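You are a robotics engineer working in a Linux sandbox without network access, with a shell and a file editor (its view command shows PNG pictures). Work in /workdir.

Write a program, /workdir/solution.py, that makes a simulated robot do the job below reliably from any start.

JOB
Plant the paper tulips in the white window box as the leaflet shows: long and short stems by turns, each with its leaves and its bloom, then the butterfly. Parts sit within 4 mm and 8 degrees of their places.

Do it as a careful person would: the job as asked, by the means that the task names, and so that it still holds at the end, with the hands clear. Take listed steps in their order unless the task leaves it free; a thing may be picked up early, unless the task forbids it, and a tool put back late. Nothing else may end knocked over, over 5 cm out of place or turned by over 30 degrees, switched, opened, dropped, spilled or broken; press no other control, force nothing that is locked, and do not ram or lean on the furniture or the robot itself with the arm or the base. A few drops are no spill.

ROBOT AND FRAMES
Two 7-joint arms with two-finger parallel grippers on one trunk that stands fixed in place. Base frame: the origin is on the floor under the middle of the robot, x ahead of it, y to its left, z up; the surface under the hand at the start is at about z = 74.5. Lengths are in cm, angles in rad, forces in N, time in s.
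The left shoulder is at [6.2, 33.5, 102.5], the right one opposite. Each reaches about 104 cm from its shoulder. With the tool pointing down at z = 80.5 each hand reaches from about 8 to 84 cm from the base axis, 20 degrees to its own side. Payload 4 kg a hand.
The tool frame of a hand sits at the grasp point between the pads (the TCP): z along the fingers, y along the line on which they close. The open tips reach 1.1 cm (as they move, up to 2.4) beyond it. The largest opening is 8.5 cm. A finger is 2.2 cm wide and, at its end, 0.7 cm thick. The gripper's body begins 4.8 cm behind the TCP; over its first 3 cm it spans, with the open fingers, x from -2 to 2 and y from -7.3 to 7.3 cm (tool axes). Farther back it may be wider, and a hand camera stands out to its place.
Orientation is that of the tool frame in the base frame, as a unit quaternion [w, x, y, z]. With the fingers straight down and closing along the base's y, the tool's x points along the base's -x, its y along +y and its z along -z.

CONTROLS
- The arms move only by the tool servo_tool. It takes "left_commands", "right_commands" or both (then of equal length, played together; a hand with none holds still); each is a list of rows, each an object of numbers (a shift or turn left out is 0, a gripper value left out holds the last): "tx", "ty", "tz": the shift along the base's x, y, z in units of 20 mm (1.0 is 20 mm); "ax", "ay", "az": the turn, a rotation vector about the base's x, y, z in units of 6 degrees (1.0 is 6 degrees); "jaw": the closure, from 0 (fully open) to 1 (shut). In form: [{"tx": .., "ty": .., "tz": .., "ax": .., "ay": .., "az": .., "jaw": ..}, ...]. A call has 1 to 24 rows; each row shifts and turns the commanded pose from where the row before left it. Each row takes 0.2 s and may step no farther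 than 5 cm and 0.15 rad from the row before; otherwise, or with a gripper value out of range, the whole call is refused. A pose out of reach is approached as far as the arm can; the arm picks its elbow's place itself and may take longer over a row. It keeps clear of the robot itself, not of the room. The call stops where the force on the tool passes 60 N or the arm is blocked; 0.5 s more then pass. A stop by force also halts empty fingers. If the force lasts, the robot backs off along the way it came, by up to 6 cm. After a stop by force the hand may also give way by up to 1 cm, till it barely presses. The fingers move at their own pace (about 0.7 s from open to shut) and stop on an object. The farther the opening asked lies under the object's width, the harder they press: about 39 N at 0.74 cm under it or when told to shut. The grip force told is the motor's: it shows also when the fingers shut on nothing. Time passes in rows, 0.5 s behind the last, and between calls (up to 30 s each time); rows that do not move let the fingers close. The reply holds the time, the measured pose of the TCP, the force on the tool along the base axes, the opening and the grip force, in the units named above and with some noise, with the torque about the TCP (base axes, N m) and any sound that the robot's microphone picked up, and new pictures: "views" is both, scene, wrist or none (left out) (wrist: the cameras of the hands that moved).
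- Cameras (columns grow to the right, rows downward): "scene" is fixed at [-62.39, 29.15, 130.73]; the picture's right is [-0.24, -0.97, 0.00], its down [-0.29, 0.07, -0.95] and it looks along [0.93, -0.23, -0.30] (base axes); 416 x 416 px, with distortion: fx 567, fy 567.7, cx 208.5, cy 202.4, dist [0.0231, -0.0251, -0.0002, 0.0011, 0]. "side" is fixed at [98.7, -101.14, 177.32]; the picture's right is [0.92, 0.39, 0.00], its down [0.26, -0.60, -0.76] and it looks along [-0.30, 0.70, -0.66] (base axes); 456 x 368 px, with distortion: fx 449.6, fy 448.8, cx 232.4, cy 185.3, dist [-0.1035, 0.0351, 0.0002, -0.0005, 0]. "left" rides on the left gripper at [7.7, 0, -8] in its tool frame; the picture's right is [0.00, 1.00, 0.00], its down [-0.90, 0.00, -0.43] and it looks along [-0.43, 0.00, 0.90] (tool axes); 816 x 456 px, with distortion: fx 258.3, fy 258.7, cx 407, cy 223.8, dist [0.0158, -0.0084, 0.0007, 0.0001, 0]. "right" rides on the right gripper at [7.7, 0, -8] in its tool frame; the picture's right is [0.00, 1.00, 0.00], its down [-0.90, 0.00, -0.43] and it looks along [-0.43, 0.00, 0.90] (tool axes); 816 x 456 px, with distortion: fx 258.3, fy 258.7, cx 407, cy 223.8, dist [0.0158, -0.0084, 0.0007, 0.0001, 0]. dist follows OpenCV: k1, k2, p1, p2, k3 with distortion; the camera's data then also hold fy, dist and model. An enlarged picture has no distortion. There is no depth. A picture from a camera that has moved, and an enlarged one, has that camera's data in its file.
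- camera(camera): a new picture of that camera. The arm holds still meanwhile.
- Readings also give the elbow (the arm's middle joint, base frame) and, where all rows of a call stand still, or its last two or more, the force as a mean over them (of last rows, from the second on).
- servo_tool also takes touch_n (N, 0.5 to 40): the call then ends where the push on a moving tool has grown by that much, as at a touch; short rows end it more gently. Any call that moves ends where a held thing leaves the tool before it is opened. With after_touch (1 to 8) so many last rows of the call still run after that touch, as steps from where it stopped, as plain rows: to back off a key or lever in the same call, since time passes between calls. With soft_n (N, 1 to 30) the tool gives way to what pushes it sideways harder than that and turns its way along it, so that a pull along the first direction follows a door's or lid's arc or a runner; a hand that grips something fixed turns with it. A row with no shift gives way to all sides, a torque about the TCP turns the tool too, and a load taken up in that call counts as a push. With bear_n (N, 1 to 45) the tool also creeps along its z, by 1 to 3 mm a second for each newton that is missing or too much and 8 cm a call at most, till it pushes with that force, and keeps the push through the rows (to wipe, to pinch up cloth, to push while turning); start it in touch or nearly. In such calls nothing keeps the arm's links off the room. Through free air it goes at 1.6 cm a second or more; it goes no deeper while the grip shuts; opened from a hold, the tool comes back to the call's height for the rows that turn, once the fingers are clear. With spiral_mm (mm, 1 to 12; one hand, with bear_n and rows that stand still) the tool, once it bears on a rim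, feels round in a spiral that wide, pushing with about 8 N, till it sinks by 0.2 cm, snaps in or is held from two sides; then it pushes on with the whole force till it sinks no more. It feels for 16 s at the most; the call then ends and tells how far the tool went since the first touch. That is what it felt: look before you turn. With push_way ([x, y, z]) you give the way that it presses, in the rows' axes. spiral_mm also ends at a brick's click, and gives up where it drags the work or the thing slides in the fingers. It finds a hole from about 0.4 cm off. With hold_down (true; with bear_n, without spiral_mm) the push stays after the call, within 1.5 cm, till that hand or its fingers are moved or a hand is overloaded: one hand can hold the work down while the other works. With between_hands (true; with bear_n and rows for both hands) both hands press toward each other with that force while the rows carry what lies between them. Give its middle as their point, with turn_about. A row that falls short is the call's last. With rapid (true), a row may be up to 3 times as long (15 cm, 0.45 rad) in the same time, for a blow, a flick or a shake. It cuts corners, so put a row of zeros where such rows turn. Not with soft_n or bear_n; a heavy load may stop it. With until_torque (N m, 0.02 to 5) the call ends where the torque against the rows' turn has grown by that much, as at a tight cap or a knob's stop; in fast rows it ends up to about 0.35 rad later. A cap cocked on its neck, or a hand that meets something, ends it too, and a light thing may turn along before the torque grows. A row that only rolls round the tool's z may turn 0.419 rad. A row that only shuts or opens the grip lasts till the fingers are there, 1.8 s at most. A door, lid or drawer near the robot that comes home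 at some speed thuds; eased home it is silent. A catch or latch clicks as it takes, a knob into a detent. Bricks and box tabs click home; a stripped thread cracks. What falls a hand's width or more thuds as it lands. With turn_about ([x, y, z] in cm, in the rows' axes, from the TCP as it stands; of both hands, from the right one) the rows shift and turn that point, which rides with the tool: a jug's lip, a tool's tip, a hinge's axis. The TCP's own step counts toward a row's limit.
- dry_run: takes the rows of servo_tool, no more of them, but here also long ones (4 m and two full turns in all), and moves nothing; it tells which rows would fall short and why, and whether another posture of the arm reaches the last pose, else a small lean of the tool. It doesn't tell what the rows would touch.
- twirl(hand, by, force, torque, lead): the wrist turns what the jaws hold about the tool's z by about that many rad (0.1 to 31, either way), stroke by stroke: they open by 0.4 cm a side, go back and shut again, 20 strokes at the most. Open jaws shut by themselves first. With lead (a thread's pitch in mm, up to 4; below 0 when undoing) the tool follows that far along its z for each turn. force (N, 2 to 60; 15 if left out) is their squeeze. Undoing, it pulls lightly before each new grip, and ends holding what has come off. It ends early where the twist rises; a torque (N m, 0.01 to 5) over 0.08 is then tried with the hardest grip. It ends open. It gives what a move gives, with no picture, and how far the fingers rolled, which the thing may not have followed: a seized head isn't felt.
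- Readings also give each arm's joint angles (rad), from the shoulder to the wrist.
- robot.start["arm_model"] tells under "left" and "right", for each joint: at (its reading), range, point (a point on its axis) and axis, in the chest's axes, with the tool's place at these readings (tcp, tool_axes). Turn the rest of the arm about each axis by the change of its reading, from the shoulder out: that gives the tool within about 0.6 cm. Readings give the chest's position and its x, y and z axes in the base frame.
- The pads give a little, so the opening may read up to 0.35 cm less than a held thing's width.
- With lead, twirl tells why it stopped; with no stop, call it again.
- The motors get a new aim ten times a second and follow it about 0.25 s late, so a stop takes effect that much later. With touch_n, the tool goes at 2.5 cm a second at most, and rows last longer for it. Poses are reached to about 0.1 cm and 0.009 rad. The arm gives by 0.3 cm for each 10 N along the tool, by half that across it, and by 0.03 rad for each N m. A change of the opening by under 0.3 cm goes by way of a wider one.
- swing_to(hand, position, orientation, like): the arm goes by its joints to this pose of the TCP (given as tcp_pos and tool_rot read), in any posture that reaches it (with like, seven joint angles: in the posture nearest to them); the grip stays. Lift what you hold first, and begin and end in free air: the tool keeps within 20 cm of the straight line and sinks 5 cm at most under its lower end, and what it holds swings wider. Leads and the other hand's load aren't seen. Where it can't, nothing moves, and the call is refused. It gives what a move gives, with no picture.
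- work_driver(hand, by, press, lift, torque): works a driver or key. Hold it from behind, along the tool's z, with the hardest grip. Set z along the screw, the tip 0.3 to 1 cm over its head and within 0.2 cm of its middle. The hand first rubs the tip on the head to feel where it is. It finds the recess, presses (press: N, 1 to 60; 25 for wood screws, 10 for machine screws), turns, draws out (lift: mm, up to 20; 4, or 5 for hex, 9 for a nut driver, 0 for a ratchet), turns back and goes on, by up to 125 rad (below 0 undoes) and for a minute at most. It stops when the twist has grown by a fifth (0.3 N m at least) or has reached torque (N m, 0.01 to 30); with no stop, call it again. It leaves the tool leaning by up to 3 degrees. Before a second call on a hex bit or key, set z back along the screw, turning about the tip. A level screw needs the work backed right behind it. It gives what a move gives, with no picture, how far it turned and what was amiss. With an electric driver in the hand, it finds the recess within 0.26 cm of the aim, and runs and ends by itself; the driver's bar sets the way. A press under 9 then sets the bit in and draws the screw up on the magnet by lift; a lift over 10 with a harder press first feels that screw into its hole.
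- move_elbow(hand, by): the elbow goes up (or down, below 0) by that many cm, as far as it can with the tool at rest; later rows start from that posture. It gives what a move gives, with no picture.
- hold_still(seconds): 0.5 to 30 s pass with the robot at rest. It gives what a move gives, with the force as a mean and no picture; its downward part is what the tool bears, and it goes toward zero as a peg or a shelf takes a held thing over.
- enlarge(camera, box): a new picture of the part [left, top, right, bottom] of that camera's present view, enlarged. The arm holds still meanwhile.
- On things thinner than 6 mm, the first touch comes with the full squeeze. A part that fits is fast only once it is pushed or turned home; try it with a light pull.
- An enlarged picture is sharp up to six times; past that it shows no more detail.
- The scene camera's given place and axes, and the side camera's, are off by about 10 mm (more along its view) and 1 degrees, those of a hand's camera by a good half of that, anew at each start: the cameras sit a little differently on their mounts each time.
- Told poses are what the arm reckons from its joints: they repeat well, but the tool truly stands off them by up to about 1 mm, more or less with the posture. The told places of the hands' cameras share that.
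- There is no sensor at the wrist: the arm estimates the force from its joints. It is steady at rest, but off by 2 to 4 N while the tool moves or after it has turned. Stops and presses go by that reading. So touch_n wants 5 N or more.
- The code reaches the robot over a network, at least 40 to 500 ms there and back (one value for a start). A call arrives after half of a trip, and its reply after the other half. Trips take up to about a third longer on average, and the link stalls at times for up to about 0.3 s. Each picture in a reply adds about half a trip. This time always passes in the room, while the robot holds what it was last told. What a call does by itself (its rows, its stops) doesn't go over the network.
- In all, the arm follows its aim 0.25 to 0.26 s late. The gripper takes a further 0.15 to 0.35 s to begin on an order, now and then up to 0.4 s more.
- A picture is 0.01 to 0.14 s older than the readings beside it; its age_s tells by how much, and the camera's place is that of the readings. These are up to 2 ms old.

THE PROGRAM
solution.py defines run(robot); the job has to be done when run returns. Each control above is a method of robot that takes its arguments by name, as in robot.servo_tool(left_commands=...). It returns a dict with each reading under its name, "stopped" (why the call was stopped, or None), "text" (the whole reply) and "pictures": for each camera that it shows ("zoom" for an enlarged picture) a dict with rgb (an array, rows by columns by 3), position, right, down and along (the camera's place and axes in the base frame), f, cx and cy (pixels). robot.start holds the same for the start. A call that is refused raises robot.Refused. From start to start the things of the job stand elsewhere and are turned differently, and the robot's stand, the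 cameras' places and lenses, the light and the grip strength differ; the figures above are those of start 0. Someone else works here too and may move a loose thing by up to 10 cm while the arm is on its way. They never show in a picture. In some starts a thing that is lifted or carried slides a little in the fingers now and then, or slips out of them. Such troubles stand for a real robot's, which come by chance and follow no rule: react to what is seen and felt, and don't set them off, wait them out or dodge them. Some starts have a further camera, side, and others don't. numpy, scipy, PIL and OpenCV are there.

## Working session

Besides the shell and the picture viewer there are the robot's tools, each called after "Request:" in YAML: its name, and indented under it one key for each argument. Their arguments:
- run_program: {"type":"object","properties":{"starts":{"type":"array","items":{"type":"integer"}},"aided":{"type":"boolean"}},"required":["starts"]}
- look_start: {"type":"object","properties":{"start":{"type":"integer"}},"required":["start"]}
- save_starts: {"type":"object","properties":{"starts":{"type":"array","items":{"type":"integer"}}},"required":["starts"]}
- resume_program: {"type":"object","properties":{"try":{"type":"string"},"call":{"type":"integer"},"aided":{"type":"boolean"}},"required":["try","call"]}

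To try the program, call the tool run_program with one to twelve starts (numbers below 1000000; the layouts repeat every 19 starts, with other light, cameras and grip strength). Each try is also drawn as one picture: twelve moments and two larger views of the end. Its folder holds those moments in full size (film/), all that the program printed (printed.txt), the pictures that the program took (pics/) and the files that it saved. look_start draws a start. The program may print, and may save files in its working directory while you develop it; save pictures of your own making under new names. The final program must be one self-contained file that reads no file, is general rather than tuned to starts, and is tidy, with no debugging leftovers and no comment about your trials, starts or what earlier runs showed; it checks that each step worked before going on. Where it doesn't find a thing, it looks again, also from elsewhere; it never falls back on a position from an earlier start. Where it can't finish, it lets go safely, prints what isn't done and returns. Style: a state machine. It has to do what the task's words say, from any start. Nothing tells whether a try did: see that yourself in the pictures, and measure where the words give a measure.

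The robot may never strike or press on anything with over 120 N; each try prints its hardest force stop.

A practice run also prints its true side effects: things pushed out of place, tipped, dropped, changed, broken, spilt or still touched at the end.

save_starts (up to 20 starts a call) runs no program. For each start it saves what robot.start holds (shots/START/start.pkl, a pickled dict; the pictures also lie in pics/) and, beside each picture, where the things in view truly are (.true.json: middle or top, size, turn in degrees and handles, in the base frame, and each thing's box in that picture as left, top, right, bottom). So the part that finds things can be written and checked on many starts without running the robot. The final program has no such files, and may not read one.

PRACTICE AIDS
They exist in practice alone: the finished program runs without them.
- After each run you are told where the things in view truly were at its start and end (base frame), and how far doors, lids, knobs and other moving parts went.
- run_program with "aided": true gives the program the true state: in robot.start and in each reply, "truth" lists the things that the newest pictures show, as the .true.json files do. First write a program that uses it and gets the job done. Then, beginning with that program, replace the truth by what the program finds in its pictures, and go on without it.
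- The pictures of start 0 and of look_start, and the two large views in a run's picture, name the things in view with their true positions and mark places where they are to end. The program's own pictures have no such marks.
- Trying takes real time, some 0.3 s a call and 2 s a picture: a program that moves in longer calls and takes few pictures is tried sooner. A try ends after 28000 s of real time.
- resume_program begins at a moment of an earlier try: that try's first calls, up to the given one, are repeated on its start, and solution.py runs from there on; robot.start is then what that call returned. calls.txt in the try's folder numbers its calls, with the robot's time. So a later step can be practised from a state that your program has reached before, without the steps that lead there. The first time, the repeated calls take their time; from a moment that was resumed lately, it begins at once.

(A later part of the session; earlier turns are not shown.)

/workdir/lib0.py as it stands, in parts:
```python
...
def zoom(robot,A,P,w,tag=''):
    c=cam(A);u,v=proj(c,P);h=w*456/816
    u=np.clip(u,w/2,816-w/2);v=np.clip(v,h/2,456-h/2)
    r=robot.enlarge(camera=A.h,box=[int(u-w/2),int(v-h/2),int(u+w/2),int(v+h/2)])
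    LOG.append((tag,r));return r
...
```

Request:
run_program:
  starts: [0,3]

```text
start 0: the program ran to its end; ended at 42 s after 25 calls; force stops 0; side effects: none; picture: runs/010_start0/film.png
truly, at the start (base frame, cm): long paper stem middle [42.6, 10.8, 83.4], turned -45.0 degrees; paper leaf pair middle [81.0, -33.6, 78.9], turned -104.0 degrees; red paper tulip middle [67.1, -20.4, 77.9], turned 24.0 degrees; short paper stem middle [35.5, 3.7, 81.9], turned -45.0 degrees; paper leaf pair middle [74.5, -24.9, 78.9], turned 61.0 degrees; yellow paper tulip middle [46.5, -10.5, 77.9], turned -154.0 degrees; long paper stem middle [46.1, 14.3, 83.4], turned -45.0 degrees; paper leaf pair middle [89.6, -28.6, 78.9], turned 47.0 degrees; pink paper tulip middle [69.6, -28.4, 77.9], turned -28.0 degrees; short paper stem middle [39.1, 7.2, 81.9], turned -45.0 degrees; paper leaf pair middle [96.7, -11.0, 78.9], turned -75.0 degrees; purple paper tulip middle [50.0, -17.5, 77.9], turned 146.0 degrees; long paper stem middle [49.7, 17.9, 83.4], turned -45.0 degrees; paper leaf pair middle [94.5, -24.5, 78.9], turned 52.0 degrees; orange paper tulip middle [57.1, -18.8, 77.9], turned 157.0 degrees; blue butterfly pick middle [50.4, 24.4, 75.9], turned 130.0 degrees
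truly, at the end (base frame, cm): long paper stem middle [42.6, 10.8, 83.4], turned -45.0 degrees; paper leaf pair middle [81.0, -33.6, 78.9], turned -104.0 degrees; red paper tulip middle [67.1, -20.4, 77.9], turned 24.0 degrees; short paper stem middle [35.5, 3.7, 81.9], turned -45.0 degrees; paper leaf pair middle [74.5, -24.9, 78.9], turned 61.0 degrees; yellow paper tulip middle [46.5, -10.5, 77.9], turned -154.0 degrees; long paper stem middle [46.1, 14.3, 83.4], turned -45.0 degrees; paper leaf pair middle [89.6, -28.6, 78.9], turned 47.0 degrees; pink paper tulip middle [69.6, -28.4, 77.9], turned -28.0 degrees; short paper stem middle [39.1, 7.2, 81.9], turned -45.0 degrees; paper leaf pair middle [96.7, -11.0, 78.9], turned -75.0 degrees; purple paper tulip middle [50.0, -17.5, 77.9], turned 146.0 degrees; long paper stem middle [49.7, 17.9, 83.4], turned -45.0 degrees; paper leaf pair middle [94.5, -24.5, 78.9], turned 52.0 degrees; orange paper tulip middle [57.1, -18.8, 77.9], turned 157.0 degrees; blue butterfly pick middle [50.4, 24.4, 75.9], turned 130.0 degrees
kit (array([57.46,  6.07, 75.4 ]), np.float64(-45.25565519529579)) [816 453] 242.6 [406.9 222.7]
-10 [-9.9  -5.   39.57] [ 1.    0.35  0.04  1.53  0.3   0.91 -0.77] [ 7.73 -0.08 -8.01] 0.04
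-10 [ -1.03 -17.81  35.91] [-0.72  0.71 -1.32  2.04 -0.14  0.37  1.19] [ 7.77 -0.01 -7.97] 0.04
8 [ 7.91 -5.04 39.59] [-0.1   0.51 -0.69  1.41  0.09  0.94  0.55] [ 7.77 -0.1  -7.99] 0.04
8 [ 17.17 -17.93  36.02] [-0.48  0.61 -0.48  1.63 -0.75  1.01  1.91] [ 7.76 -0.03 -7.96] 0.1
26 [25.88 -4.96 39.49] [-0.01  0.69 -0.11  0.97 -0.3   1.24  1.04] [ 7.84 -0.16 -7.97] 0.03
26 [ 19.18 -19.29  35.97] [-0.75  0.49 -1.18  2.17 -1.07 -0.35  1.39] [ 7.7  -0.04 -8.02] 0.04
44 [ 38.51 -10.68  38.81] [-0.45  0.74 -1.01  1.37 -2.06 -0.83  2.36] [ 7.74 -0.08 -8.  ] 0.04
44 [ 48.   -20.09  36.15] [-0.47  1.   -0.06  0.74 -0.85  1.39  1.65] [ 7.84 -0.07 -7.9 ] 0.06
kit [57.1   5.52 75.44] -44.9735579620578 [0.44 0.09 0.55] [-0.31 -0.22 -0.62]

start 3: the program ran to its end; ended at 40 s after 24 calls; force stops 0; side effects: none; picture: runs/010_start3/film.png
truly, at the start (base frame, cm): long paper stem middle [57.8, 12.5, 83.4], turned -90.0 degrees; paper leaf pair middle [56.7, -41.0, 78.9], turned -178.0 degrees; red paper tulip middle [53.3, -23.1, 77.9], turned -71.0 degrees; short paper stem middle [47.7, 12.5, 81.9], turned -90.0 degrees; paper leaf pair middle [64.8, -35.4, 78.9], turned 101.0 degrees; yellow paper tulip middle [54.6, 3.8, 77.9], turned 155.0 degrees; long paper stem middle [62.7, 12.5, 83.4], turned -90.0 degrees; paper leaf pair middle [42.5, -49.0, 78.9], turned -167.0 degrees; pink paper tulip middle [43.5, -30.1, 77.9], turned -76.0 degrees; short paper stem middle [52.7, 12.5, 81.9], turned -90.0 degrees; paper leaf pair middle [42.9, -17.1, 78.9], turned 20.0 degrees; purple paper tulip middle [52.5, -7.6, 77.9], turned 134.0 degrees; long paper stem middle [67.7, 12.5, 83.4], turned -90.0 degrees; paper leaf pair middle [68.5,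 -47.2, 78.9], turned -19.0 degrees; orange paper tulip middle [54.9, -14.9, 77.9], turned -166.0 degrees; blue butterfly pick middle [56.4, 16.5, 75.9], turned 94.0 degrees
truly, at the end (base frame, cm): long paper stem middle [57.8, 12.5, 83.4], turned -90.0 degrees; paper leaf pair middle [56.7, -41.0, 78.9], turned -178.0 degrees; red paper tulip middle [53.3, -23.1, 77.9], turned -71.0 degrees; short paper stem middle [47.7, 12.5, 81.9], turned -90.0 degrees; paper leaf pair middle [64.8, -35.4, 78.9], turned 101.0 degrees; yellow paper tulip middle [54.6, 3.8, 77.9], turned 155.0 degrees; long paper stem middle [62.7, 12.5, 83.4], turned -90.0 degrees; paper leaf pair middle [42.5, -49.0, 78.9], turned -167.0 degrees; pink paper tulip middle [43.5, -30.1, 77.9], turned -76.0 degrees; short paper stem middle [52.7, 12.5, 81.9], turned -90.0 degrees; paper leaf pair middle [42.9, -17.1, 78.9], turned 20.0 degrees; purple paper tulip middle [52.5, -7.6, 77.9], turned 134.0 degrees; long paper stem middle [67.7, 12.5, 83.4], turned -90.0 degrees; paper leaf pair middle [68.5, -47.2, 78.9], turned -19.0 degrees; orange paper tulip middle [54.9, -14.9, 77.9], turned -166.0 degrees; blue butterfly pick middle [56.4, 16.5, 75.9], turned 94.0 degrees
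kit (array([63.67, -0.79, 75.4 ]), np.float64(-90.41543775819194)) [816 453] 242.6 [406.9 222.7]
-10 [-9.87 -5.   39.63] [ 0.68  0.53 -0.17  1.25  0.34  0.98 -0.59] [ 7.71 -0.04 -8.04] 0.04
-10 [  0.04 -17.1   35.92] [ 0.92  0.2   0.32  2.22  0.64 -0.18 -0.62] [ 7.75 -0.06 -7.96] 0.03
8 [ 7.95 -4.94 39.53] [-0.37  0.49 -1.05  1.59  0.45  0.87 -0.05] [ 7.76 -0.11 -8.02] 0.04
8 [ 21.76 -12.87  35.96] [-1.05  0.56 -1.1   2.04 -0.66  0.51  1.7 ] [ 7.77 -0.03 -7.96] 0.09
26 [25.96 -4.94 39.55] [-0.2   0.19 -0.26  1.76 -0.11  0.77  0.37] [ 7.73 -0.07 -8.01] 0.03
26 [ 39.7  -12.81  36.01] [-1.21  0.6  -0.79  1.78 -0.57  0.98  1.91] [ 7.74 -0.02 -7.93] 0.03
44 [43.99 -5.03 39.48] [-0.67  0.28 -0.28  1.65 -0.29  0.91  0.9 ] [ 7.74 -0.04 -8.01] 0.04
44 [ 54.12 -17.03  35.98] [-1.57  0.62 -0.85  1.78 -0.54  0.94  1.86] [ 7.74 -0.05 -7.97] 0.03
kit [64.25 -1.47 75.41] -89.9624177264009 [ 0.03 -0.14  0.74] [ 0.46  0.7  -0.28]
```

Request:
run_program:
  starts: [1,2,7,8,9,10,13,14,16,17]

```text
start 1: the program ran to its end; ended at 28 s after 23 calls; force stops 0; side effects: none; picture: runs/011_start1/film.png
truly, at the start (base frame, cm): long paper stem middle [46.1, 14.3, 83.4], turned -45.0 degrees; paper leaf pair middle [76.4, -22.6, 78.9], turned 120.0 degrees; red paper tulip middle [64.5, -16.1, 77.9], turned -45.0 degrees; short paper stem middle [39.1, 7.2, 81.9], turned -45.0 degrees; paper leaf pair middle [91.3, -28.8, 78.9], turned 164.0 degrees; yellow paper tulip middle [44.5, 1.6, 77.9], turned 143.0 degrees; long paper stem middle [49.7, 17.9, 83.4], turned -45.0 degrees; paper leaf pair middle [78.3, 1.3, 78.9], turned -131.0 degrees; pink paper tulip middle [61.5, -21.4, 77.9], turned 99.0 degrees; short paper stem middle [42.6, 10.8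, 81.9], turned -45.0 degrees; paper leaf pair middle [86.3, -17.5, 78.9], turned 149.0 degrees; purple paper tulip middle [55.0, 0.6, 77.9], turned -87.0 degrees; long paper stem middle [53.2, 21.4, 83.4], turned -45.0 degrees; paper leaf pair middle [99.8, -7.2, 78.9], turned 172.0 degrees; orange paper tulip middle [57.9, -14.2, 77.9], turned 161.0 degrees; blue butterfly pick middle [72.1, 7.2, 75.9], turned -158.0 degrees
truly, at the end (base frame, cm): long paper stem middle [46.1, 14.3, 83.4], turned -45.0 degrees; paper leaf pair middle [76.4, -22.6, 78.9], turned 120.0 degrees; red paper tulip middle [64.5, -16.1, 77.9], turned -45.0 degrees; short paper stem middle [39.1, 7.2, 81.9], turned -45.0 degrees; paper leaf pair middle [91.3, -28.8, 78.9], turned 164.0 degrees; yellow paper tulip middle [44.5, 1.6, 77.9], turned 143.0 degrees; long paper stem middle [49.7, 17.9, 83.4], turned -45.0 degrees; paper leaf pair middle [78.3, 1.3, 78.9], turned -131.0 degrees; pink paper tulip middle [61.5, -21.4, 77.9], turned 99.0 degrees; short paper stem middle [42.6, 10.8, 81.9], turned -45.0 degrees; paper leaf pair middle [86.3, -17.5, 78.9], turned 149.0 degrees; purple paper tulip middle [55.0, 0.6, 77.9], turned -87.0 degrees; long paper stem middle [53.2, 21.4, 83.4], turned -45.0 degrees; paper leaf pair middle [99.8, -7.2, 78.9], turned 172.0 degrees; orange paper tulip middle [57.9, -14.2, 77.9], turned 161.0 degrees; blue butterfly pick middle [72.1, 7.2, 75.9], turned -158.0 degrees
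kit (array([60.73,  8.38, 75.4 ]), np.float64(-44.774780854112706)) [816 453] 242.6 [406.9 222.7]
-10 [-10.18  -5.11  39.42] [ 1.2   0.45  0.4   1.41  0.07  0.93 -0.56] [ 7.6  -0.05 -8.04] 0.03
-10 [ -0.99 -18.13  36.08] [-0.56  0.65 -1.11  1.93 -0.43  0.45  1.44] [ 7.68 -0.09 -8.04] 0.04
8 [ 7.95 -5.09 39.43] [ 0.1   0.56 -0.44  1.25 -0.03  1.    0.63] [ 7.66 -0.09 -8.05] 0.03
8 [ 16.94 -18.08  36.05] [-0.7   0.92 -1.15  1.51 -0.04  0.83  1.31] [ 7.69 -0.11 -8.06] 0.03
26 [26.01 -5.04 39.48] [-0.14  0.88 -0.68  0.73  0.19  1.32  0.78] [ 7.61 -0.11 -7.92] 0.03
26 [ 19.17 -19.5   35.89] [-0.11  0.33 -0.37  2.07 -0.01 -0.12  0.16] [ 7.64  0.04 -8.07] 0.03
44 [ 40.75 -12.09  38.58] [-0.27  0.71 -0.45  1.14  0.1   0.72  0.31] [ 7.64 -0.02 -8.01] 0.04
44 [28.09 -6.35 36.09] [ 0.92  0.98  0.95  1.06  0.05  0.9  -1.16] [ 7.62  0.03 -8.04] 0.03
kit [60.5   8.96 75.34] -45.0707982549806 [-0.25  0.28 -0.26] [ 0.2  -0.08  0.24]

start 2: the program ran to its end; ended at 33 s after 23 calls; force stops 0; side effects: none; picture: runs/011_start2/film.png
truly, at the start (base frame, cm): long paper stem middle [42.6, 17.9, 83.4], turned -45.0 degrees; paper leaf pair middle [84.1, -31.7, 78.0], turned -46.0 degrees; red paper tulip middle [58.5, -16.2, 77.9], turned -176.0 degrees; short paper stem middle [35.5, 10.8, 81.9], turned -45.0 degrees; paper leaf pair middle [73.3, -29.7, 78.9], turned 47.0 degrees; yellow paper tulip middle [53.1, 5.0, 77.9], turned -73.0 degrees; long paper stem middle [46.1, 21.4, 83.4], turned -45.0 degrees; paper leaf pair middle [90.7, -22.6, 78.9], turned 69.0 degrees; pink paper tulip middle [67.2, -22.8, 77.9], turned -83.0 degrees; short paper stem middle [39.1, 14.3, 81.9], turned -45.0 degrees; paper leaf pair middle [73.3, -16.3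, 78.9], turned 67.0 degrees; purple paper tulip middle [49.3, -4.9, 77.9], turned -68.0 degrees; long paper stem middle [49.7, 24.9, 83.4], turned -45.0 degrees; paper leaf pair middle [91.8, -13.0, 78.9], turned -62.0 degrees; orange paper tulip middle [62.7, -8.3, 77.9], turned 29.0 degrees; blue butterfly pick middle [52.6, 36.5, 75.8], turned -123.0 degrees
truly, at the end (base frame, cm): long paper stem middle [42.6, 17.9, 83.4], turned -45.0 degrees; paper leaf pair middle [84.1, -31.7, 78.0], turned -46.0 degrees; red paper tulip middle [58.5, -16.2, 77.9], turned -176.0 degrees; short paper stem middle [35.5, 10.8, 81.9], turned -45.0 degrees; paper leaf pair middle [73.3, -29.7, 78.9], turned 47.0 degrees; yellow paper tulip middle [53.1, 5.0, 77.9], turned -73.0 degrees; long paper stem middle [46.1, 21.4, 83.4], turned -45.0 degrees; paper leaf pair middle [90.7, -22.6, 78.9], turned 69.0 degrees; pink paper tulip middle [67.2, -22.8, 77.9], turned -83.0 degrees; short paper stem middle [39.1, 14.3, 81.9], turned -45.0 degrees; paper leaf pair middle [73.3, -16.3, 78.9], turned 67.0 degrees; purple paper tulip middle [49.3, -4.9, 77.9], turned -68.0 degrees; long paper stem middle [49.7, 24.9, 83.4], turned -45.0 degrees; paper leaf pair middle [91.8, -13.0, 78.9], turned -62.0 degrees; orange paper tulip middle [62.7, -8.3, 77.9], turned 29.0 degrees; blue butterfly pick middle [52.6, 36.5, 75.8], turned -123.0 degrees
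kit (array([56.84, 12.54, 75.4 ]), np.float64(-44.95780318868667)) [816 453] 242.6 [406.9 222.7]
-10 [-10.13  -5.04  39.47] [ 1.17  0.47  0.18  1.34  0.23  0.99 -0.77] [ 7.68 -0.09 -7.99] 0.04
-10 [ -0.92 -18.02  36.09] [-0.5   0.65 -1.23  2.02 -0.26  0.28  1.18] [ 7.74 -0.01 -8.  ] 0.05
8 [ 7.95 -4.96 39.51] [ 0.15  0.53 -0.51  1.33  0.05  0.95  0.47] [ 7.75 -0.1  -8.05] 0.03
8 [ 11.99 -20.26  36.  ] [-0.7   0.55 -1.1   2.06 -0.73  0.24  1.54] [ 7.72 -0.07 -7.95] 0.05
26 [25.91 -4.9  39.43] [ 0.21  0.59 -0.04  1.14 -0.2   1.02  0.53] [ 7.77 -0.08 -8.07] 0.03
26 [ 19.2  -19.37  36.11] [ 0.12  0.26 -0.27  2.15 -0.44 -0.17  0.47] [ 7.76 -0.06 -7.98] 0.03
44 [ 40.63 -12.04  38.78] [-0.01  0.57 -0.05  1.34 -0.28  0.63  0.49] [ 7.74 -0.06 -8.01] 0.03
44 [28.28 -6.35 36.01] [ 1.11  1.09  1.29  1.12 -0.32  0.96 -0.99] [ 7.71 -0.07 -8.06] 0.03
kit [57.06 12.55 75.38] -44.97318141740706 [ 0.52  0.34 -0.4 ] [ 0.57 -0.09  0.37]

start 7: the program ran to its end; ended at 37 s after 24 calls; force stops 0; side effects: none; picture: runs/011_start7/film.png
truly, at the start (base frame, cm): long paper stem middle [49.7, -3.4, 83.4], turned -45.0 degrees; paper leaf pair middle [81.4, -54.8, 78.9], turned 153.0 degrees; red paper tulip middle [60.2, -35.5, 77.9], turned -38.0 degrees; short paper stem middle [42.6, -10.4, 81.9], turned -45.0 degrees; paper leaf pair middle [89.0, -46.7, 78.9], turned 31.0 degrees; yellow paper tulip middle [49.3, -13.5, 77.9], turned -131.0 degrees; long paper stem middle [53.2, 0.2, 83.4], turned -45.0 degrees; paper leaf pair middle [76.0, -47.2, 78.9], turned 25.0 degrees; pink paper tulip middle [76.7, -33.5, 77.9], turned -51.0 degrees; short paper stem middle [46.1, -6.9, 81.9], turned -45.0 degrees; paper leaf pair middle [102.0, -27.2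, 78.9], turned -130.0 degrees; purple paper tulip middle [58.2, -17.3, 77.9], turned 151.0 degrees; long paper stem middle [56.7, 3.7, 83.4], turned -45.0 degrees; paper leaf pair middle [105.9, -36.1, 78.9], turned -60.0 degrees; orange paper tulip middle [63.1, -28.8, 77.9], turned -45.0 degrees; blue butterfly pick middle [49.1, 7.1, 75.5], turned -69.0 degrees
truly, at the end (base frame, cm): long paper stem middle [49.7, -3.4, 83.4], turned -45.0 degrees; paper leaf pair middle [81.4, -54.8, 78.9], turned 153.0 degrees; red paper tulip middle [60.2, -35.5, 77.9], turned -38.0 degrees; short paper stem middle [42.6, -10.4, 81.9], turned -45.0 degrees; paper leaf pair middle [89.0, -46.7, 78.9], turned 31.0 degrees; yellow paper tulip middle [49.3, -13.5, 77.9], turned -131.0 degrees; long paper stem middle [53.2, 0.2, 83.4], turned -45.0 degrees; paper leaf pair middle [76.0, -47.2, 78.9], turned 25.0 degrees; pink paper tulip middle [76.7, -33.5, 77.9], turned -51.0 degrees; short paper stem middle [46.1, -6.9, 81.9], turned -45.0 degrees; paper leaf pair middle [102.0, -27.2, 78.9], turned -130.0 degrees; purple paper tulip middle [58.2, -17.3, 77.9], turned 151.0 degrees; long paper stem middle [56.7, 3.7, 83.4], turned -45.0 degrees; paper leaf pair middle [105.9, -36.1, 78.9], turned -60.0 degrees; orange paper tulip middle [63.1, -28.8, 77.9], turned -45.0 degrees; blue butterfly pick middle [49.1, 7.1, 75.5], turned -69.0 degrees
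kit (array([63.29, -8.51, 75.4 ]), np.float64(-44.7287586277237)) [816 453] 242.6 [406.9 222.7]
-10 [-9.97 -4.98 39.5 ] [ 0.21  0.25 -0.51  1.72  0.36  0.81 -0.54] [ 7.78 -0.01 -8.02] 0.03
-10 [ -0.95 -17.95  36.05] [-1.02  0.89 -1.36  1.83  0.02  0.75  1.3 ] [ 7.78  0.04 -7.99] 0.05
8 [ 7.99 -4.98 39.47] [-0.45  0.65 -0.88  1.27  0.2   1.09  0.75] [ 7.78  0.05 -8.02] 0.03
8 [ 17.05 -18.01  36.02] [-0.6   0.79 -0.39  1.23 -0.62  1.34  1.91] [ 7.66  0.05 -7.9 ] 0.06
26 [26.12 -4.8  39.24] [-0.21  0.95 -0.09  0.46 -0.34  1.57  1.17] [ 7.86  0.01 -7.97] 0.03
26 [ 14.64 -15.99  36.22] [-0.06  0.3  -0.17  2.08 -0.81 -0.16  0.78] [ 7.77 -0.01 -7.98] 0.03
44 [ 38.54 -10.47  38.65] [ 0.06  0.73  0.5   1.09 -0.66  0.8   0.55] [ 7.74  0.02 -8.01] 0.04
44 [28.59 -0.65 36.01] [ 0.55  1.26  1.36  0.44 -0.44  1.38 -1.16] [ 7.68 -0.12 -8.  ] 0.04
kit [64.24 -8.62 75.33] -45.012906173239244 [-0.15 -0.31  1.27] [0.69 0.33 0.51]

start 8: the program ran to its end; ended at 34 s after 23 calls; force stops 0; side effects: none; picture: runs/011_start8/film.png
truly, at the start (base frame, cm): long paper stem middle [46.1, -6.9, 83.4], turned -45.0 degrees; paper leaf pair middle [73.3, -49.1, 78.9], turned 68.0 degrees; red paper tulip middle [66.8, -36.2, 77.9], turned -168.0 degrees; short paper stem middle [39.1, -14.0, 81.9], turned -45.0 degrees; paper leaf pair middle [82.1, -24.1, 78.9], turned -137.0 degrees; yellow paper tulip middle [42.6, -19.4, 77.9], turned 161.0 degrees; long paper stem middle [49.7, -3.4, 83.4], turned -45.0 degrees; paper leaf pair middle [93.4, -46.0, 78.9], turned -26.0 degrees; pink paper tulip middle [72.5, -39.9, 77.9], turned 48.0 degrees; short paper stem middle [42.6, -10.4, 81.9], turned -45.0 degrees; paper leaf pair middle [86.3, -64.5,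 74.5], turned 138.0 degrees; purple paper tulip middle [52.7, -32.4, 77.9], turned -46.0 degrees; long paper stem middle [53.2, 0.2, 83.4], turned -45.0 degrees; paper leaf pair middle [104.2, -32.5, 78.9], turned -91.0 degrees; orange paper tulip middle [62.2, -28.6, 77.9], turned 3.0 degrees; blue butterfly pick middle [47.5, -28.6, 75.7], turned 144.0 degrees
truly, at the end (base frame, cm): long paper stem middle [46.1, -6.9, 83.4], turned -45.0 degrees; paper leaf pair middle [73.3, -49.1, 78.9], turned 68.0 degrees; red paper tulip middle [66.8, -36.2, 77.9], turned -168.0 degrees; short paper stem middle [39.1, -14.0, 81.9], turned -45.0 degrees; paper leaf pair middle [82.1, -24.1, 78.9], turned -137.0 degrees; yellow paper tulip middle [42.6, -19.4, 77.9], turned 161.0 degrees; long paper stem middle [49.7, -3.4, 83.4], turned -45.0 degrees; paper leaf pair middle [93.4, -46.0, 78.9], turned -26.0 degrees; pink paper tulip middle [72.5, -39.9, 77.9], turned 48.0 degrees; short paper stem middle [42.6, -10.4, 81.9], turned -45.0 degrees; paper leaf pair middle [86.3, -64.5, 74.5], turned 138.0 degrees; purple paper tulip middle [52.7, -32.4, 77.9], turned -46.0 degrees; long paper stem middle [53.2, 0.2, 83.4], turned -45.0 degrees; paper leaf pair middle [104.2, -32.5, 78.9], turned -91.0 degrees; orange paper tulip middle [62.2, -28.6, 77.9], turned 3.0 degrees; blue butterfly pick middle [47.5, -28.6, 75.7], turned 144.0 degrees
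kit (array([ 60.93, -11.77,  75.4 ]), np.float64(-44.931586130954955)) [816 453] 242.6 [406.9 222.7]
-10 [-10.02  -4.93  39.48] [ 0.11  0.16 -0.55  1.83  0.3   0.76 -0.46] [ 7.79 -0.03 -7.99] 0.03
-10 [ -0.96 -17.94  35.96] [-1.12  0.84 -1.33  1.88 -0.08  0.79  1.45] [ 7.77  0.07 -7.98] 0.04
8 [ 8.11 -4.9  39.56] [-0.41  0.43 -0.64  1.51  0.03  0.91  0.53] [ 7.78  0.01 -8.05] 0.03
8 [ 12.16 -20.25  36.05] [-1.2   0.8  -1.17  1.76 -0.2   0.75  1.46] [ 7.78  0.05 -7.97] 0.06
26 [25.95 -4.92 39.51] [-0.42  0.74 -0.53  0.95  0.05  1.19  0.77] [ 7.77  0.03 -8.02] 0.04
26 [ 14.85 -16.11  36.07] [-0.21  0.26 -0.22  2.15 -0.25 -0.15  0.28] [ 7.76 -0.08 -7.94] 0.03
44 [ 38.49 -10.41  38.7 ] [-0.27  0.67 -0.06  1.16 -0.17  0.69  0.34] [ 7.69 -0.01 -7.97] 0.03
44 [28.67 -0.79 36.03] [ 0.63  1.16  1.21  0.76 -0.27  1.17 -1.12] [ 7.71 -0.08 -7.98] 0.03
kit [ 60.54 -12.22  75.43] -44.89831506525249 [0.15 0.16 0.48] [-0.35  0.27  0.16]

start 9: the program ran to its end; ended at 42 s after 24 calls; force stops 0; side effects: none; picture: runs/011_start9/film.png
truly, at the start (base frame, cm): long paper stem middle [46.1, 0.2, 83.4], turned -45.0 degrees; paper leaf pair middle [74.5, -44.5, 78.9], turned 141.0 degrees; red paper tulip middle [61.8, -34.8, 77.9], turned -77.0 degrees; short paper stem middle [39.1, -6.9, 81.9], turned -45.0 degrees; paper leaf pair middle [93.4, -50.5, 74.5], turned 133.0 degrees; yellow paper tulip middle [51.2, -7.9, 77.9], turned -10.0 degrees; long paper stem middle [49.7, 3.7, 83.4], turned -45.0 degrees; paper leaf pair middle [83.4, -34.6, 78.9], turned -141.0 degrees; pink paper tulip middle [78.4, -36.7, 77.9], turned -141.0 degrees; short paper stem middle [42.6, -3.4, 81.9], turned -45.0 degrees; paper leaf pair middle [94.6,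 -38.3, 78.9], turned -129.0 degrees; purple paper tulip middle [51.3, -21.6, 77.9], turned 148.0 degrees; long paper stem middle [53.2, 7.2, 83.4], turned -45.0 degrees; paper leaf pair middle [102.1, -31.7, 78.9], turned 92.0 degrees; orange paper tulip middle [64.9, -26.7, 77.9], turned 122.0 degrees; blue butterfly pick middle [54.3, 18.5, 75.6], turned 153.0 degrees
truly, at the end (base frame, cm): long paper stem middle [46.1, 0.2, 83.4], turned -45.0 degrees; paper leaf pair middle [74.5, -44.5, 78.9], turned 141.0 degrees; red paper tulip middle [61.8, -34.8, 77.9], turned -77.0 degrees; short paper stem middle [39.1, -6.9, 81.9], turned -45.0 degrees; paper leaf pair middle [93.4, -50.5, 74.5], turned 133.0 degrees; yellow paper tulip middle [51.2, -7.9, 77.9], turned -10.0 degrees; long paper stem middle [49.7, 3.7, 83.4], turned -45.0 degrees; paper leaf pair middle [83.4, -34.6, 78.9], turned -141.0 degrees; pink paper tulip middle [78.4, -36.7, 77.9], turned -141.0 degrees; short paper stem middle [42.6, -3.4, 81.9], turned -45.0 degrees; paper leaf pair middle [94.6, -38.3, 78.9], turned -129.0 degrees; purple paper tulip middle [51.3, -21.6, 77.9], turned 148.0 degrees; long paper stem middle [53.2, 7.2, 83.4], turned -45.0 degrees; paper leaf pair middle [102.1, -31.7, 78.9], turned 92.0 degrees; orange paper tulip middle [64.9, -26.7, 77.9], turned 122.0 degrees; blue butterfly pick middle [54.3, 18.5, 75.6], turned 153.0 degrees
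kit (array([60.6 , -5.66, 75.4 ]), np.float64(-44.908976710910515)) [816 453] 242.6 [406.9 222.7]
-10 [-9.85 -5.03 39.56] [ 0.61  0.21 -0.14  1.74  0.27  0.8  -0.54] [ 7.78  0.16 -8.07] 0.04
-10 [ -0.83 -17.92  36.09] [-0.88  0.59 -1.01  1.93 -0.55  0.77  1.78] [ 7.71  0.06 -8.06] 0.04
8 [ 8.07 -5.   39.56] [-0.07  0.46 -0.22  1.38 -0.29  1.06  1.03] [ 7.75  0.03 -8.01] 0.04
8 [ 17.05 -18.02  35.99] [-0.7   0.76 -0.58  1.39 -0.53  1.2   1.87] [ 7.72  0.08 -8.04] 0.03
26 [26.12 -4.99 39.5 ] [-0.23  0.82 -0.25  0.73 -0.22  1.41  1.14] [ 7.69  0.06 -8.03] 0.04
26 [ 14.87 -16.33  36.05] [ 0.22  0.24  0.07  2.16 -0.68 -0.18  0.55] [ 7.75  0.04 -7.96] 0.04
44 [ 38.54 -10.37  38.69] [ 0.11  0.65  0.46  1.23 -0.58  0.72  0.51] [ 7.71  0.07 -8.04] 0.04
44 [28.74 -0.86 36.01] [ 0.67  1.23  1.35  0.63 -0.39  1.32 -1.15] [ 7.7  -0.07 -7.88] 0.03
kit [60.7  -5.19 75.38] -45.035765427523536 [ 0.03 -0.08  0.51] [ 0.19 -0.69  0.15]

start 10: the program ran to its end; ended at 10 s after 5 calls; force stops 0; side effects: none; picture: runs/011_start10/film.png
truly, at the start (base frame, cm): long paper stem middle [37.7, 12.5, 83.4], turned -90.0 degrees; paper leaf pair middle [41.6, -56.6, 74.5], turned -87.0 degrees; red paper tulip middle [36.0, -25.5, 77.9], turned -66.0 degrees; short paper stem middle [27.7, 12.5, 81.9], turned -90.0 degrees; paper leaf pair middle [31.9, -39.5, 78.9], turned 93.0 degrees; yellow paper tulip middle [36.1, 1.2, 77.9], turned 153.0 degrees; long paper stem middle [42.7, 12.5, 83.4], turned -90.0 degrees; paper leaf pair middle [23.1, -19.8, 78.9], turned -14.0 degrees; pink paper tulip middle [26.4, -33.1, 77.9], turned 133.0 degrees; short paper stem middle [32.7, 12.5, 81.9], turned -90.0 degrees; paper leaf pair middle [26.6, -46.8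, 78.9], turned 127.0 degrees; purple paper tulip middle [35.8, -6.3, 77.9], turned 130.0 degrees; long paper stem middle [47.8, 12.5, 83.4], turned -90.0 degrees; paper leaf pair middle [57.5, -41.3, 78.9], turned 150.0 degrees; orange paper tulip middle [35.9, -14.0, 77.9], turned -18.0 degrees; blue butterfly pick middle [40.9, 5.5, 75.9], turned -87.0 degrees
truly, at the end (base frame, cm): long paper stem middle [37.7, 12.5, 83.4], turned -90.0 degrees; paper leaf pair middle [41.6, -56.6, 74.5], turned -87.0 degrees; red paper tulip middle [36.0, -25.5, 77.9], turned -66.0 degrees; short paper stem middle [27.7, 12.5, 81.9], turned -90.0 degrees; paper leaf pair middle [31.9, -39.5, 78.9], turned 93.0 degrees; yellow paper tulip middle [36.1, 1.2, 77.9], turned 153.0 degrees; long paper stem middle [42.7, 12.5, 83.4], turned -90.0 degrees; paper leaf pair middle [23.1, -19.8, 78.9], turned -14.0 degrees; pink paper tulip middle [26.4, -33.1, 77.9], turned 133.0 degrees; short paper stem middle [32.7, 12.5, 81.9], turned -90.0 degrees; paper leaf pair middle [26.6, -46.8, 78.9], turned 127.0 degrees; purple paper tulip middle [35.8, -6.3, 77.9], turned 130.0 degrees; long paper stem middle [47.8, 12.5, 83.4], turned -90.0 degrees; paper leaf pair middle [57.5, -41.3, 78.9], turned 150.0 degrees; orange paper tulip middle [35.9, -14.0, 77.9], turned -18.0 degrees; blue butterfly pick middle [40.9, 5.5, 75.9], turned -87.0 degrees
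kit False [816 453] 242.6 [406.9 222.7]

start 13: the program ran to its end; ended at 35 s after 24 calls; force stops 0; side effects: none; picture: runs/011_start13/film.png
truly, at the start (base frame, cm): long paper stem middle [46.1, 0.2, 83.4], turned -45.0 degrees; paper leaf pair middle [79.8, -50.6, 78.9], turned 48.0 degrees; red paper tulip middle [64.9, -22.1, 77.9], turned 97.0 degrees; short paper stem middle [39.1, -6.9, 81.9], turned -45.0 degrees; paper leaf pair middle [91.9, -51.6, 74.5], turned -44.0 degrees; yellow paper tulip middle [48.4, -19.9, 77.9], turned -38.0 degrees; long paper stem middle [49.6, 4.1, 83.4], turned -44.0 degrees; paper leaf pair middle [90.6, -40.4, 78.9], turned -143.0 degrees; pink paper tulip middle [71.3, -37.2, 77.9], turned -8.0 degrees; short paper stem middle [42.6, -3.4, 81.9], turned -45.0 degrees; paper leaf pair middle [75.1, -9.2, 78.9], turned -139.0 degrees; purple paper tulip middle [58.3, -16.4, 77.9], turned -90.0 degrees; long paper stem middle [53.3, 7.6, 83.4], turned -46.0 degrees; paper leaf pair middle [103.4, -24.2, 78.9], turned 29.0 degrees; orange paper tulip middle [59.6, -25.3, 77.9], turned -45.0 degrees; blue butterfly pick middle [51.2, 5.6, 78.1], turned -149.0 degrees
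truly, at the end (base frame, cm): long paper stem middle [46.1, 0.2, 83.4], turned -45.0 degrees; paper leaf pair middle [79.8, -50.6, 78.9], turned 48.0 degrees; red paper tulip middle [64.9, -22.1, 77.9], turned 97.0 degrees; short paper stem middle [39.1, -6.9, 81.9], turned -45.0 degrees; paper leaf pair middle [91.9, -51.6, 74.5], turned -44.0 degrees; yellow paper tulip middle [48.4, -19.9, 77.9], turned -38.0 degrees; long paper stem middle [49.6, 4.1, 83.4], turned -44.0 degrees; paper leaf pair middle [90.6, -40.4, 78.9], turned -143.0 degrees; pink paper tulip middle [71.3, -37.2, 77.9], turned -8.0 degrees; short paper stem middle [42.6, -3.4, 81.9], turned -45.0 degrees; paper leaf pair middle [75.1, -9.2, 78.9], turned -139.0 degrees; purple paper tulip middle [58.3, -16.4, 77.9], turned -90.0 degrees; long paper stem middle [53.3, 7.6, 83.4], turned -46.0 degrees; paper leaf pair middle [103.4, -24.2, 78.9], turned 29.0 degrees; orange paper tulip middle [59.6, -25.3, 77.9], turned -45.0 degrees; blue butterfly pick middle [51.2, 5.6, 78.1], turned -149.0 degrees
kit (array([60.37, -4.4 , 75.4 ]), np.float64(-45.326825532737665)) [816 453] 242.6 [406.9 222.7]
-10 [-10.14  -5.16  39.58] [ 0.29  0.27 -0.59  1.71  0.47  0.86 -0.74] [ 7.66  0.04 -8.09] 0.03
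-10 [ -0.84 -17.94  36.04] [-0.99  0.89 -1.45  1.95  0.13  0.62  1.12] [ 7.73 -0.1  -8.05] 0.06
8 [ 7.87 -5.06 39.6 ] [-0.45  0.62 -0.97  1.37  0.24  1.03  0.63] [ 7.76 -0.15 -8.11] 0.04
8 [ 17.05 -18.12  36.05] [-0.59  0.7  -0.41  1.43 -0.67  1.23  1.95] [ 7.68 -0.09 -8.03] 0.08
26 [26.02 -5.03 39.38] [-0.17  0.79 -0.1   0.77 -0.33  1.4   1.17] [ 7.68 -0.09 -7.97] 0.03
26 [ 14.81 -16.26  36.02] [ 0.31  0.24  0.12  2.16 -0.8  -0.19  0.65] [ 7.7  -0.01 -8.06] 0.03
44 [ 38.51 -10.49  38.68] [ 0.21  0.66  0.61  1.27 -0.72  0.74  0.58] [ 7.61  0.   -8.11] 0.04
44 [28.56 -1.08 36.07] [ 0.69  1.25  1.44  0.62 -0.48  1.36 -1.13] [ 7.68  0.02 -8.04] 0.03
kit [60.52 -5.12 75.4 ] -44.96270294701072 [0.2  0.24 0.83] [ 0.33  0.54 -0.35]

start 14: the program ran to its end; ended at 11 s after 5 calls; force stops 0; side effects: none; picture: runs/011_start14/film.png
truly, at the start (base frame, cm): long paper stem middle [37.7, 12.5, 83.4], turned -90.0 degrees; paper leaf pair middle [24.1, -15.4, 78.9], turned 78.0 degrees; red paper tulip middle [24.4, -23.0, 77.9], turned -171.0 degrees; short paper stem middle [27.7, 12.5, 81.9], turned -90.0 degrees; paper leaf pair middle [37.7, -48.9, 78.9], turned 84.0 degrees; yellow paper tulip middle [24.6, 7.8, 77.9], turned 102.0 degrees; long paper stem middle [42.7, 12.5, 83.4], turned -90.0 degrees; paper leaf pair middle [39.7, -38.6, 78.9], turned -78.0 degrees; pink paper tulip middle [35.7, -27.4, 77.9], turned 124.0 degrees; short paper stem middle [32.7, 12.5, 81.9], turned -90.0 degrees; paper leaf pair middle [47.7, -49.0, 78.9], turned 162.0 degrees; purple paper tulip middle [26.2, -2.9, 77.9], turned -143.0 degrees; long paper stem middle [47.7, 12.5, 83.4], turned -90.0 degrees; paper leaf pair middle [57.6, -42.7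, 78.9], turned -125.0 degrees; orange paper tulip middle [34.8, -11.1, 77.9], turned -168.0 degrees; blue butterfly pick middle [33.7, -4.5, 75.9], turned 69.0 degrees
truly, at the end (base frame, cm): long paper stem middle [37.7, 12.5, 83.4], turned -90.0 degrees; paper leaf pair middle [24.1, -15.4, 78.9], turned 78.0 degrees; red paper tulip middle [24.4, -23.0, 77.9], turned -171.0 degrees; short paper stem middle [27.7, 12.5, 81.9], turned -90.0 degrees; paper leaf pair middle [37.7, -48.9, 78.9], turned 84.0 degrees; yellow paper tulip middle [24.6, 7.8, 77.9], turned 102.0 degrees; long paper stem middle [42.7, 12.5, 83.4], turned -90.0 degrees; paper leaf pair middle [39.7, -38.6, 78.9], turned -78.0 degrees; pink paper tulip middle [35.7, -27.4, 77.9], turned 124.0 degrees; short paper stem middle [32.7, 12.5, 81.9], turned -90.0 degrees; paper leaf pair middle [47.7, -49.0, 78.9], turned 162.0 degrees; purple paper tulip middle [26.2, -2.9, 77.9], turned -143.0 degrees; long paper stem middle [47.7, 12.5, 83.4], turned -90.0 degrees; paper leaf pair middle [57.6, -42.7, 78.9], turned -125.0 degrees; orange paper tulip middle [34.8, -11.1, 77.9], turned -168.0 degrees; blue butterfly pick middle [33.7, -4.5, 75.9], turned 69.0 degrees
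kit False [816 453] 242.6 [406.9 222.7]

start 16: the program ran to its end; ended at 34 s after 24 calls; force stops 0; side effects: none; picture: runs/011_start16/film.png
truly, at the start (base frame, cm): long paper stem middle [46.1, 0.2, 83.4], turned -45.0 degrees; paper leaf pair middle [91.1, -43.5, 78.9], turned -67.0 degrees; red paper tulip middle [58.8, -29.4, 77.9], turned 114.0 degrees; short paper stem middle [39.1, -6.9, 81.9], turned -45.0 degrees; paper leaf pair middle [84.4, -37.4, 78.9], turned 120.0 degrees; yellow paper tulip middle [49.4, -9.3, 77.9], turned -21.0 degrees; long paper stem middle [49.7, 3.7, 83.4], turned -45.0 degrees; paper leaf pair middle [104.5, -24.0, 78.9], turned -150.0 degrees; pink paper tulip middle [62.6, -35.1, 77.9], turned 23.0 degrees; short paper stem middle [42.6, -3.4, 81.9], turned -45.0 degrees; paper leaf pair middle [102.7, -31.0, 78.9], turned -146.0 degrees; purple paper tulip middle [55.6, -13.6, 77.9], turned 57.0 degrees; long paper stem middle [53.2, 7.2, 83.4], turned -45.0 degrees; paper leaf pair middle [66.5, -24.0, 78.9], turned 70.0 degrees; orange paper tulip middle [61.5, -18.4, 77.9], turned -135.0 degrees; blue butterfly pick middle [34.5, -1.7, 75.7], turned -54.0 degrees
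truly, at the end (base frame, cm): long paper stem middle [46.1, 0.2, 83.4], turned -45.0 degrees; paper leaf pair middle [91.1, -43.5, 78.9], turned -67.0 degrees; red paper tulip middle [58.8, -29.4, 77.9], turned 114.0 degrees; short paper stem middle [39.1, -6.9, 81.9], turned -45.0 degrees; paper leaf pair middle [84.4, -37.4, 78.9], turned 120.0 degrees; yellow paper tulip middle [49.4, -9.3, 77.9], turned -21.0 degrees; long paper stem middle [49.7, 3.7, 83.4], turned -45.0 degrees; paper leaf pair middle [104.5, -24.0, 78.9], turned -150.0 degrees; pink paper tulip middle [62.6, -35.1, 77.9], turned 23.0 degrees; short paper stem middle [42.6, -3.4, 81.9], turned -45.0 degrees; paper leaf pair middle [102.7, -31.0, 78.9], turned -146.0 degrees; purple paper tulip middle [55.6, -13.6, 77.9], turned 57.0 degrees; long paper stem middle [53.2, 7.2, 83.4], turned -45.0 degrees; paper leaf pair middle [66.5, -24.0, 78.9], turned 70.0 degrees; orange paper tulip middle [61.5, -18.4, 77.9], turned -135.0 degrees; blue butterfly pick middle [34.5, -1.7, 75.7], turned -54.0 degrees
kit (array([60.46, -4.76, 75.4 ]), np.float64(-45.7546174350635)) [816 453] 242.6 [406.9 222.7]
-10 [-10.07  -4.88  39.4 ] [ 0.27  0.28 -0.61  1.7   0.48  0.87 -0.74] [ 7.73 -0.06 -8.01] 0.03
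-10 [ -0.75 -17.87  36.08] [-1.    0.91 -1.47  1.95  0.16  0.63  1.1 ] [ 7.72  0.02 -7.98] 0.06
8 [ 7.93 -4.97 39.49] [-0.46  0.62 -0.99  1.38  0.27  1.04  0.61] [ 7.76 -0.03 -7.95] 0.04
8 [ 17.2  -17.88  36.07] [-0.61  0.71 -0.42  1.42 -0.65  1.23  1.94] [ 7.75  0.02 -7.95] 0.09
26 [26.01 -4.79 39.4 ] [-0.18  0.8  -0.12  0.76 -0.32  1.41  1.18] [ 7.73 -0.04 -7.96] 0.04
26 [ 14.89 -16.37  36.1 ] [ 0.16  0.24 -0.04  2.17 -0.88 -0.21  0.75] [ 7.73 -0.03 -7.99] 0.03
44 [ 38.69 -10.44  38.54] [ 0.2   0.66  0.61  1.27 -0.73  0.74  0.59] [ 7.72 -0.06 -8.01] 0.03
44 [28.41 -1.09 36.01] [ 0.71  1.25  1.45  0.68 -0.49  1.31 -1.11] [ 7.7  -0.05 -8.1 ] 0.03
kit [60.58 -5.   75.39] -44.888734494766695 [0.02 0.05 0.21] [ 0.3   0.22 -0.73]

start 17: the program ran to its end; ended at 43 s after 26 calls; force stops 0; side effects: none; picture: runs/011_start17/film.png
truly, at the start (base frame, cm): long paper stem middle [46.1, 7.2, 83.4], turned -45.0 degrees; paper leaf pair middle [82.0, -41.7, 78.9], turned 38.0 degrees; red paper tulip middle [61.2, -28.2, 77.9], turned 176.0 degrees; short paper stem middle [39.1, 0.2, 81.9], turned -45.0 degrees; paper leaf pair middle [75.5, -43.8, 78.9], turned 27.0 degrees; yellow paper tulip middle [52.8, -2.3, 77.9], turned -49.0 degrees; long paper stem middle [49.7, 10.8, 83.4], turned -45.0 degrees; paper leaf pair middle [90.4, -31.6, 78.9], turned -171.0 degrees; pink paper tulip middle [72.4, -27.4, 77.9], turned 83.0 degrees; short paper stem middle [42.6, 3.7, 81.9], turned -45.0 degrees; paper leaf pair middle [90.2, -19.6, 78.9], turned 93.0 degrees; purple paper tulip middle [61.0, -10.9, 77.9], turned 47.0 degrees; long paper stem middle [53.2, 14.3, 83.4], turned -45.0 degrees; paper leaf pair middle [99.8, -19.7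, 78.9], turned -51.0 degrees; orange paper tulip middle [63.9, -20.2, 77.9], turned 93.0 degrees; blue butterfly pick middle [46.8, 18.8, 75.5], turned 162.0 degrees
truly, at the end (base frame, cm): long paper stem middle [46.1, 7.2, 83.4], turned -45.0 degrees; paper leaf pair middle [82.0, -41.7, 78.9], turned 38.0 degrees; red paper tulip middle [61.2, -28.2, 77.9], turned 176.0 degrees; short paper stem middle [39.1, 0.2, 81.9], turned -45.0 degrees; paper leaf pair middle [75.5, -43.8, 78.9], turned 27.0 degrees; yellow paper tulip middle [52.8, -2.3, 77.9], turned -49.0 degrees; long paper stem middle [49.7, 10.8, 83.4], turned -45.0 degrees; paper leaf pair middle [90.4, -31.6, 78.9], turned -171.0 degrees; pink paper tulip middle [72.4, -27.4, 77.9], turned 83.0 degrees; short paper stem middle [42.6, 3.7, 81.9], turned -45.0 degrees; paper leaf pair middle [90.2, -19.6, 78.9], turned 93.0 degrees; purple paper tulip middle [61.0, -10.9, 77.9], turned 47.0 degrees; long paper stem middle [53.2, 14.3, 83.4], turned -45.0 degrees; paper leaf pair middle [99.8, -19.7, 78.9], turned -51.0 degrees; orange paper tulip middle [63.9, -20.2, 77.9], turned 93.0 degrees; blue butterfly pick middle [46.8, 18.8, 75.5], turned 162.0 degrees
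kit (array([60.45,  2.17, 75.4 ]), np.float64(-45.32857885794814)) [816 453] 242.6 [406.9 222.7]
-10 [-10.06  -5.06  39.55] [ 0.8   0.33 -0.1   1.57  0.34  0.88 -0.7 ] [ 7.73 -0.01 -8.02] 0.04
-10 [ -0.74 -17.95  36.  ] [-0.81  0.81 -1.36  1.96  0.01  0.49  1.12] [ 7.7   0.06 -8.05] 0.04
8 [ 8.01 -4.97 39.64] [-0.22  0.59 -0.8   1.33  0.18  1.    0.57] [ 7.69  0.04 -8.06] 0.04
8 [ 17.24 -17.89  36.03] [-0.49  0.67 -0.44  1.49 -0.69  1.12  1.89] [ 7.67  0.05 -8.06] 0.12
26 [26.09 -4.93 39.42] [-0.05  0.78 -0.06  0.8  -0.35  1.35  1.1 ] [ 7.69  0.04 -7.97] 0.03
26 [ 19.36 -19.43  36.08] [-0.78  0.48 -1.05  2.09 -1.07 -0.19  1.47] [ 7.73  0.06 -8.02] 0.04
44 [ 38.63 -10.5   38.69] [ 0.33  0.65  0.59  1.28 -0.6   0.69  0.4 ] [ 7.69  0.06 -7.98] 0.04
44 [28.32 -6.49 36.01] [ 0.78  0.84  0.69  1.23  0.38  0.78 -1.32] [ 7.73  0.02 -7.92] 0.06
kit [60.71  1.89 75.37] -45.097672822249564 [ 0.46 -0.02 -0.04] [ 0.16 -0.07 -0.12]
```

```bash
cd /workdir && cat > tmp/v1.py <<'E'
import pickle,glob,cv2,numpy as np
ims=[];cl=[]
for d in sorted(glob.glob('runs/01[01]_*')):
    try: Zs=pickle.load(open(d+'/zoom.pkl','rb'))
    except: continue
    for L,z in ((ims,Zs[0]),(cl,Zs[1])):
        im=cv2.resize(z['rgb'][...,::-1],(544,302),interpolation=cv2.INTER_AREA);cv2.putText(im,d[9:],(3,16),0,.6,(0,255,255),2);L.append(im)
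for s in (10,14):
    im=cv2.resize(pickle.load(open(f'runs/011_start{s}/wide.pkl','rb'))[0]['rgb'][...,::-1],(544,302),interpolation=cv2.INTER_AREA);ims.append(im);cl.append(im)
cv2.imwrite('tmp/a.png',np.vstack([np.hstack(ims[i:i+3]) for i in range(0,12,3)]))
cv2.imwrite('tmp/b.png',np.vstack([np.hstack(cl[i:i+3]) for i in range(0,12,3)]))
E
python tmp/v1.py
```

```text
(no output)
```

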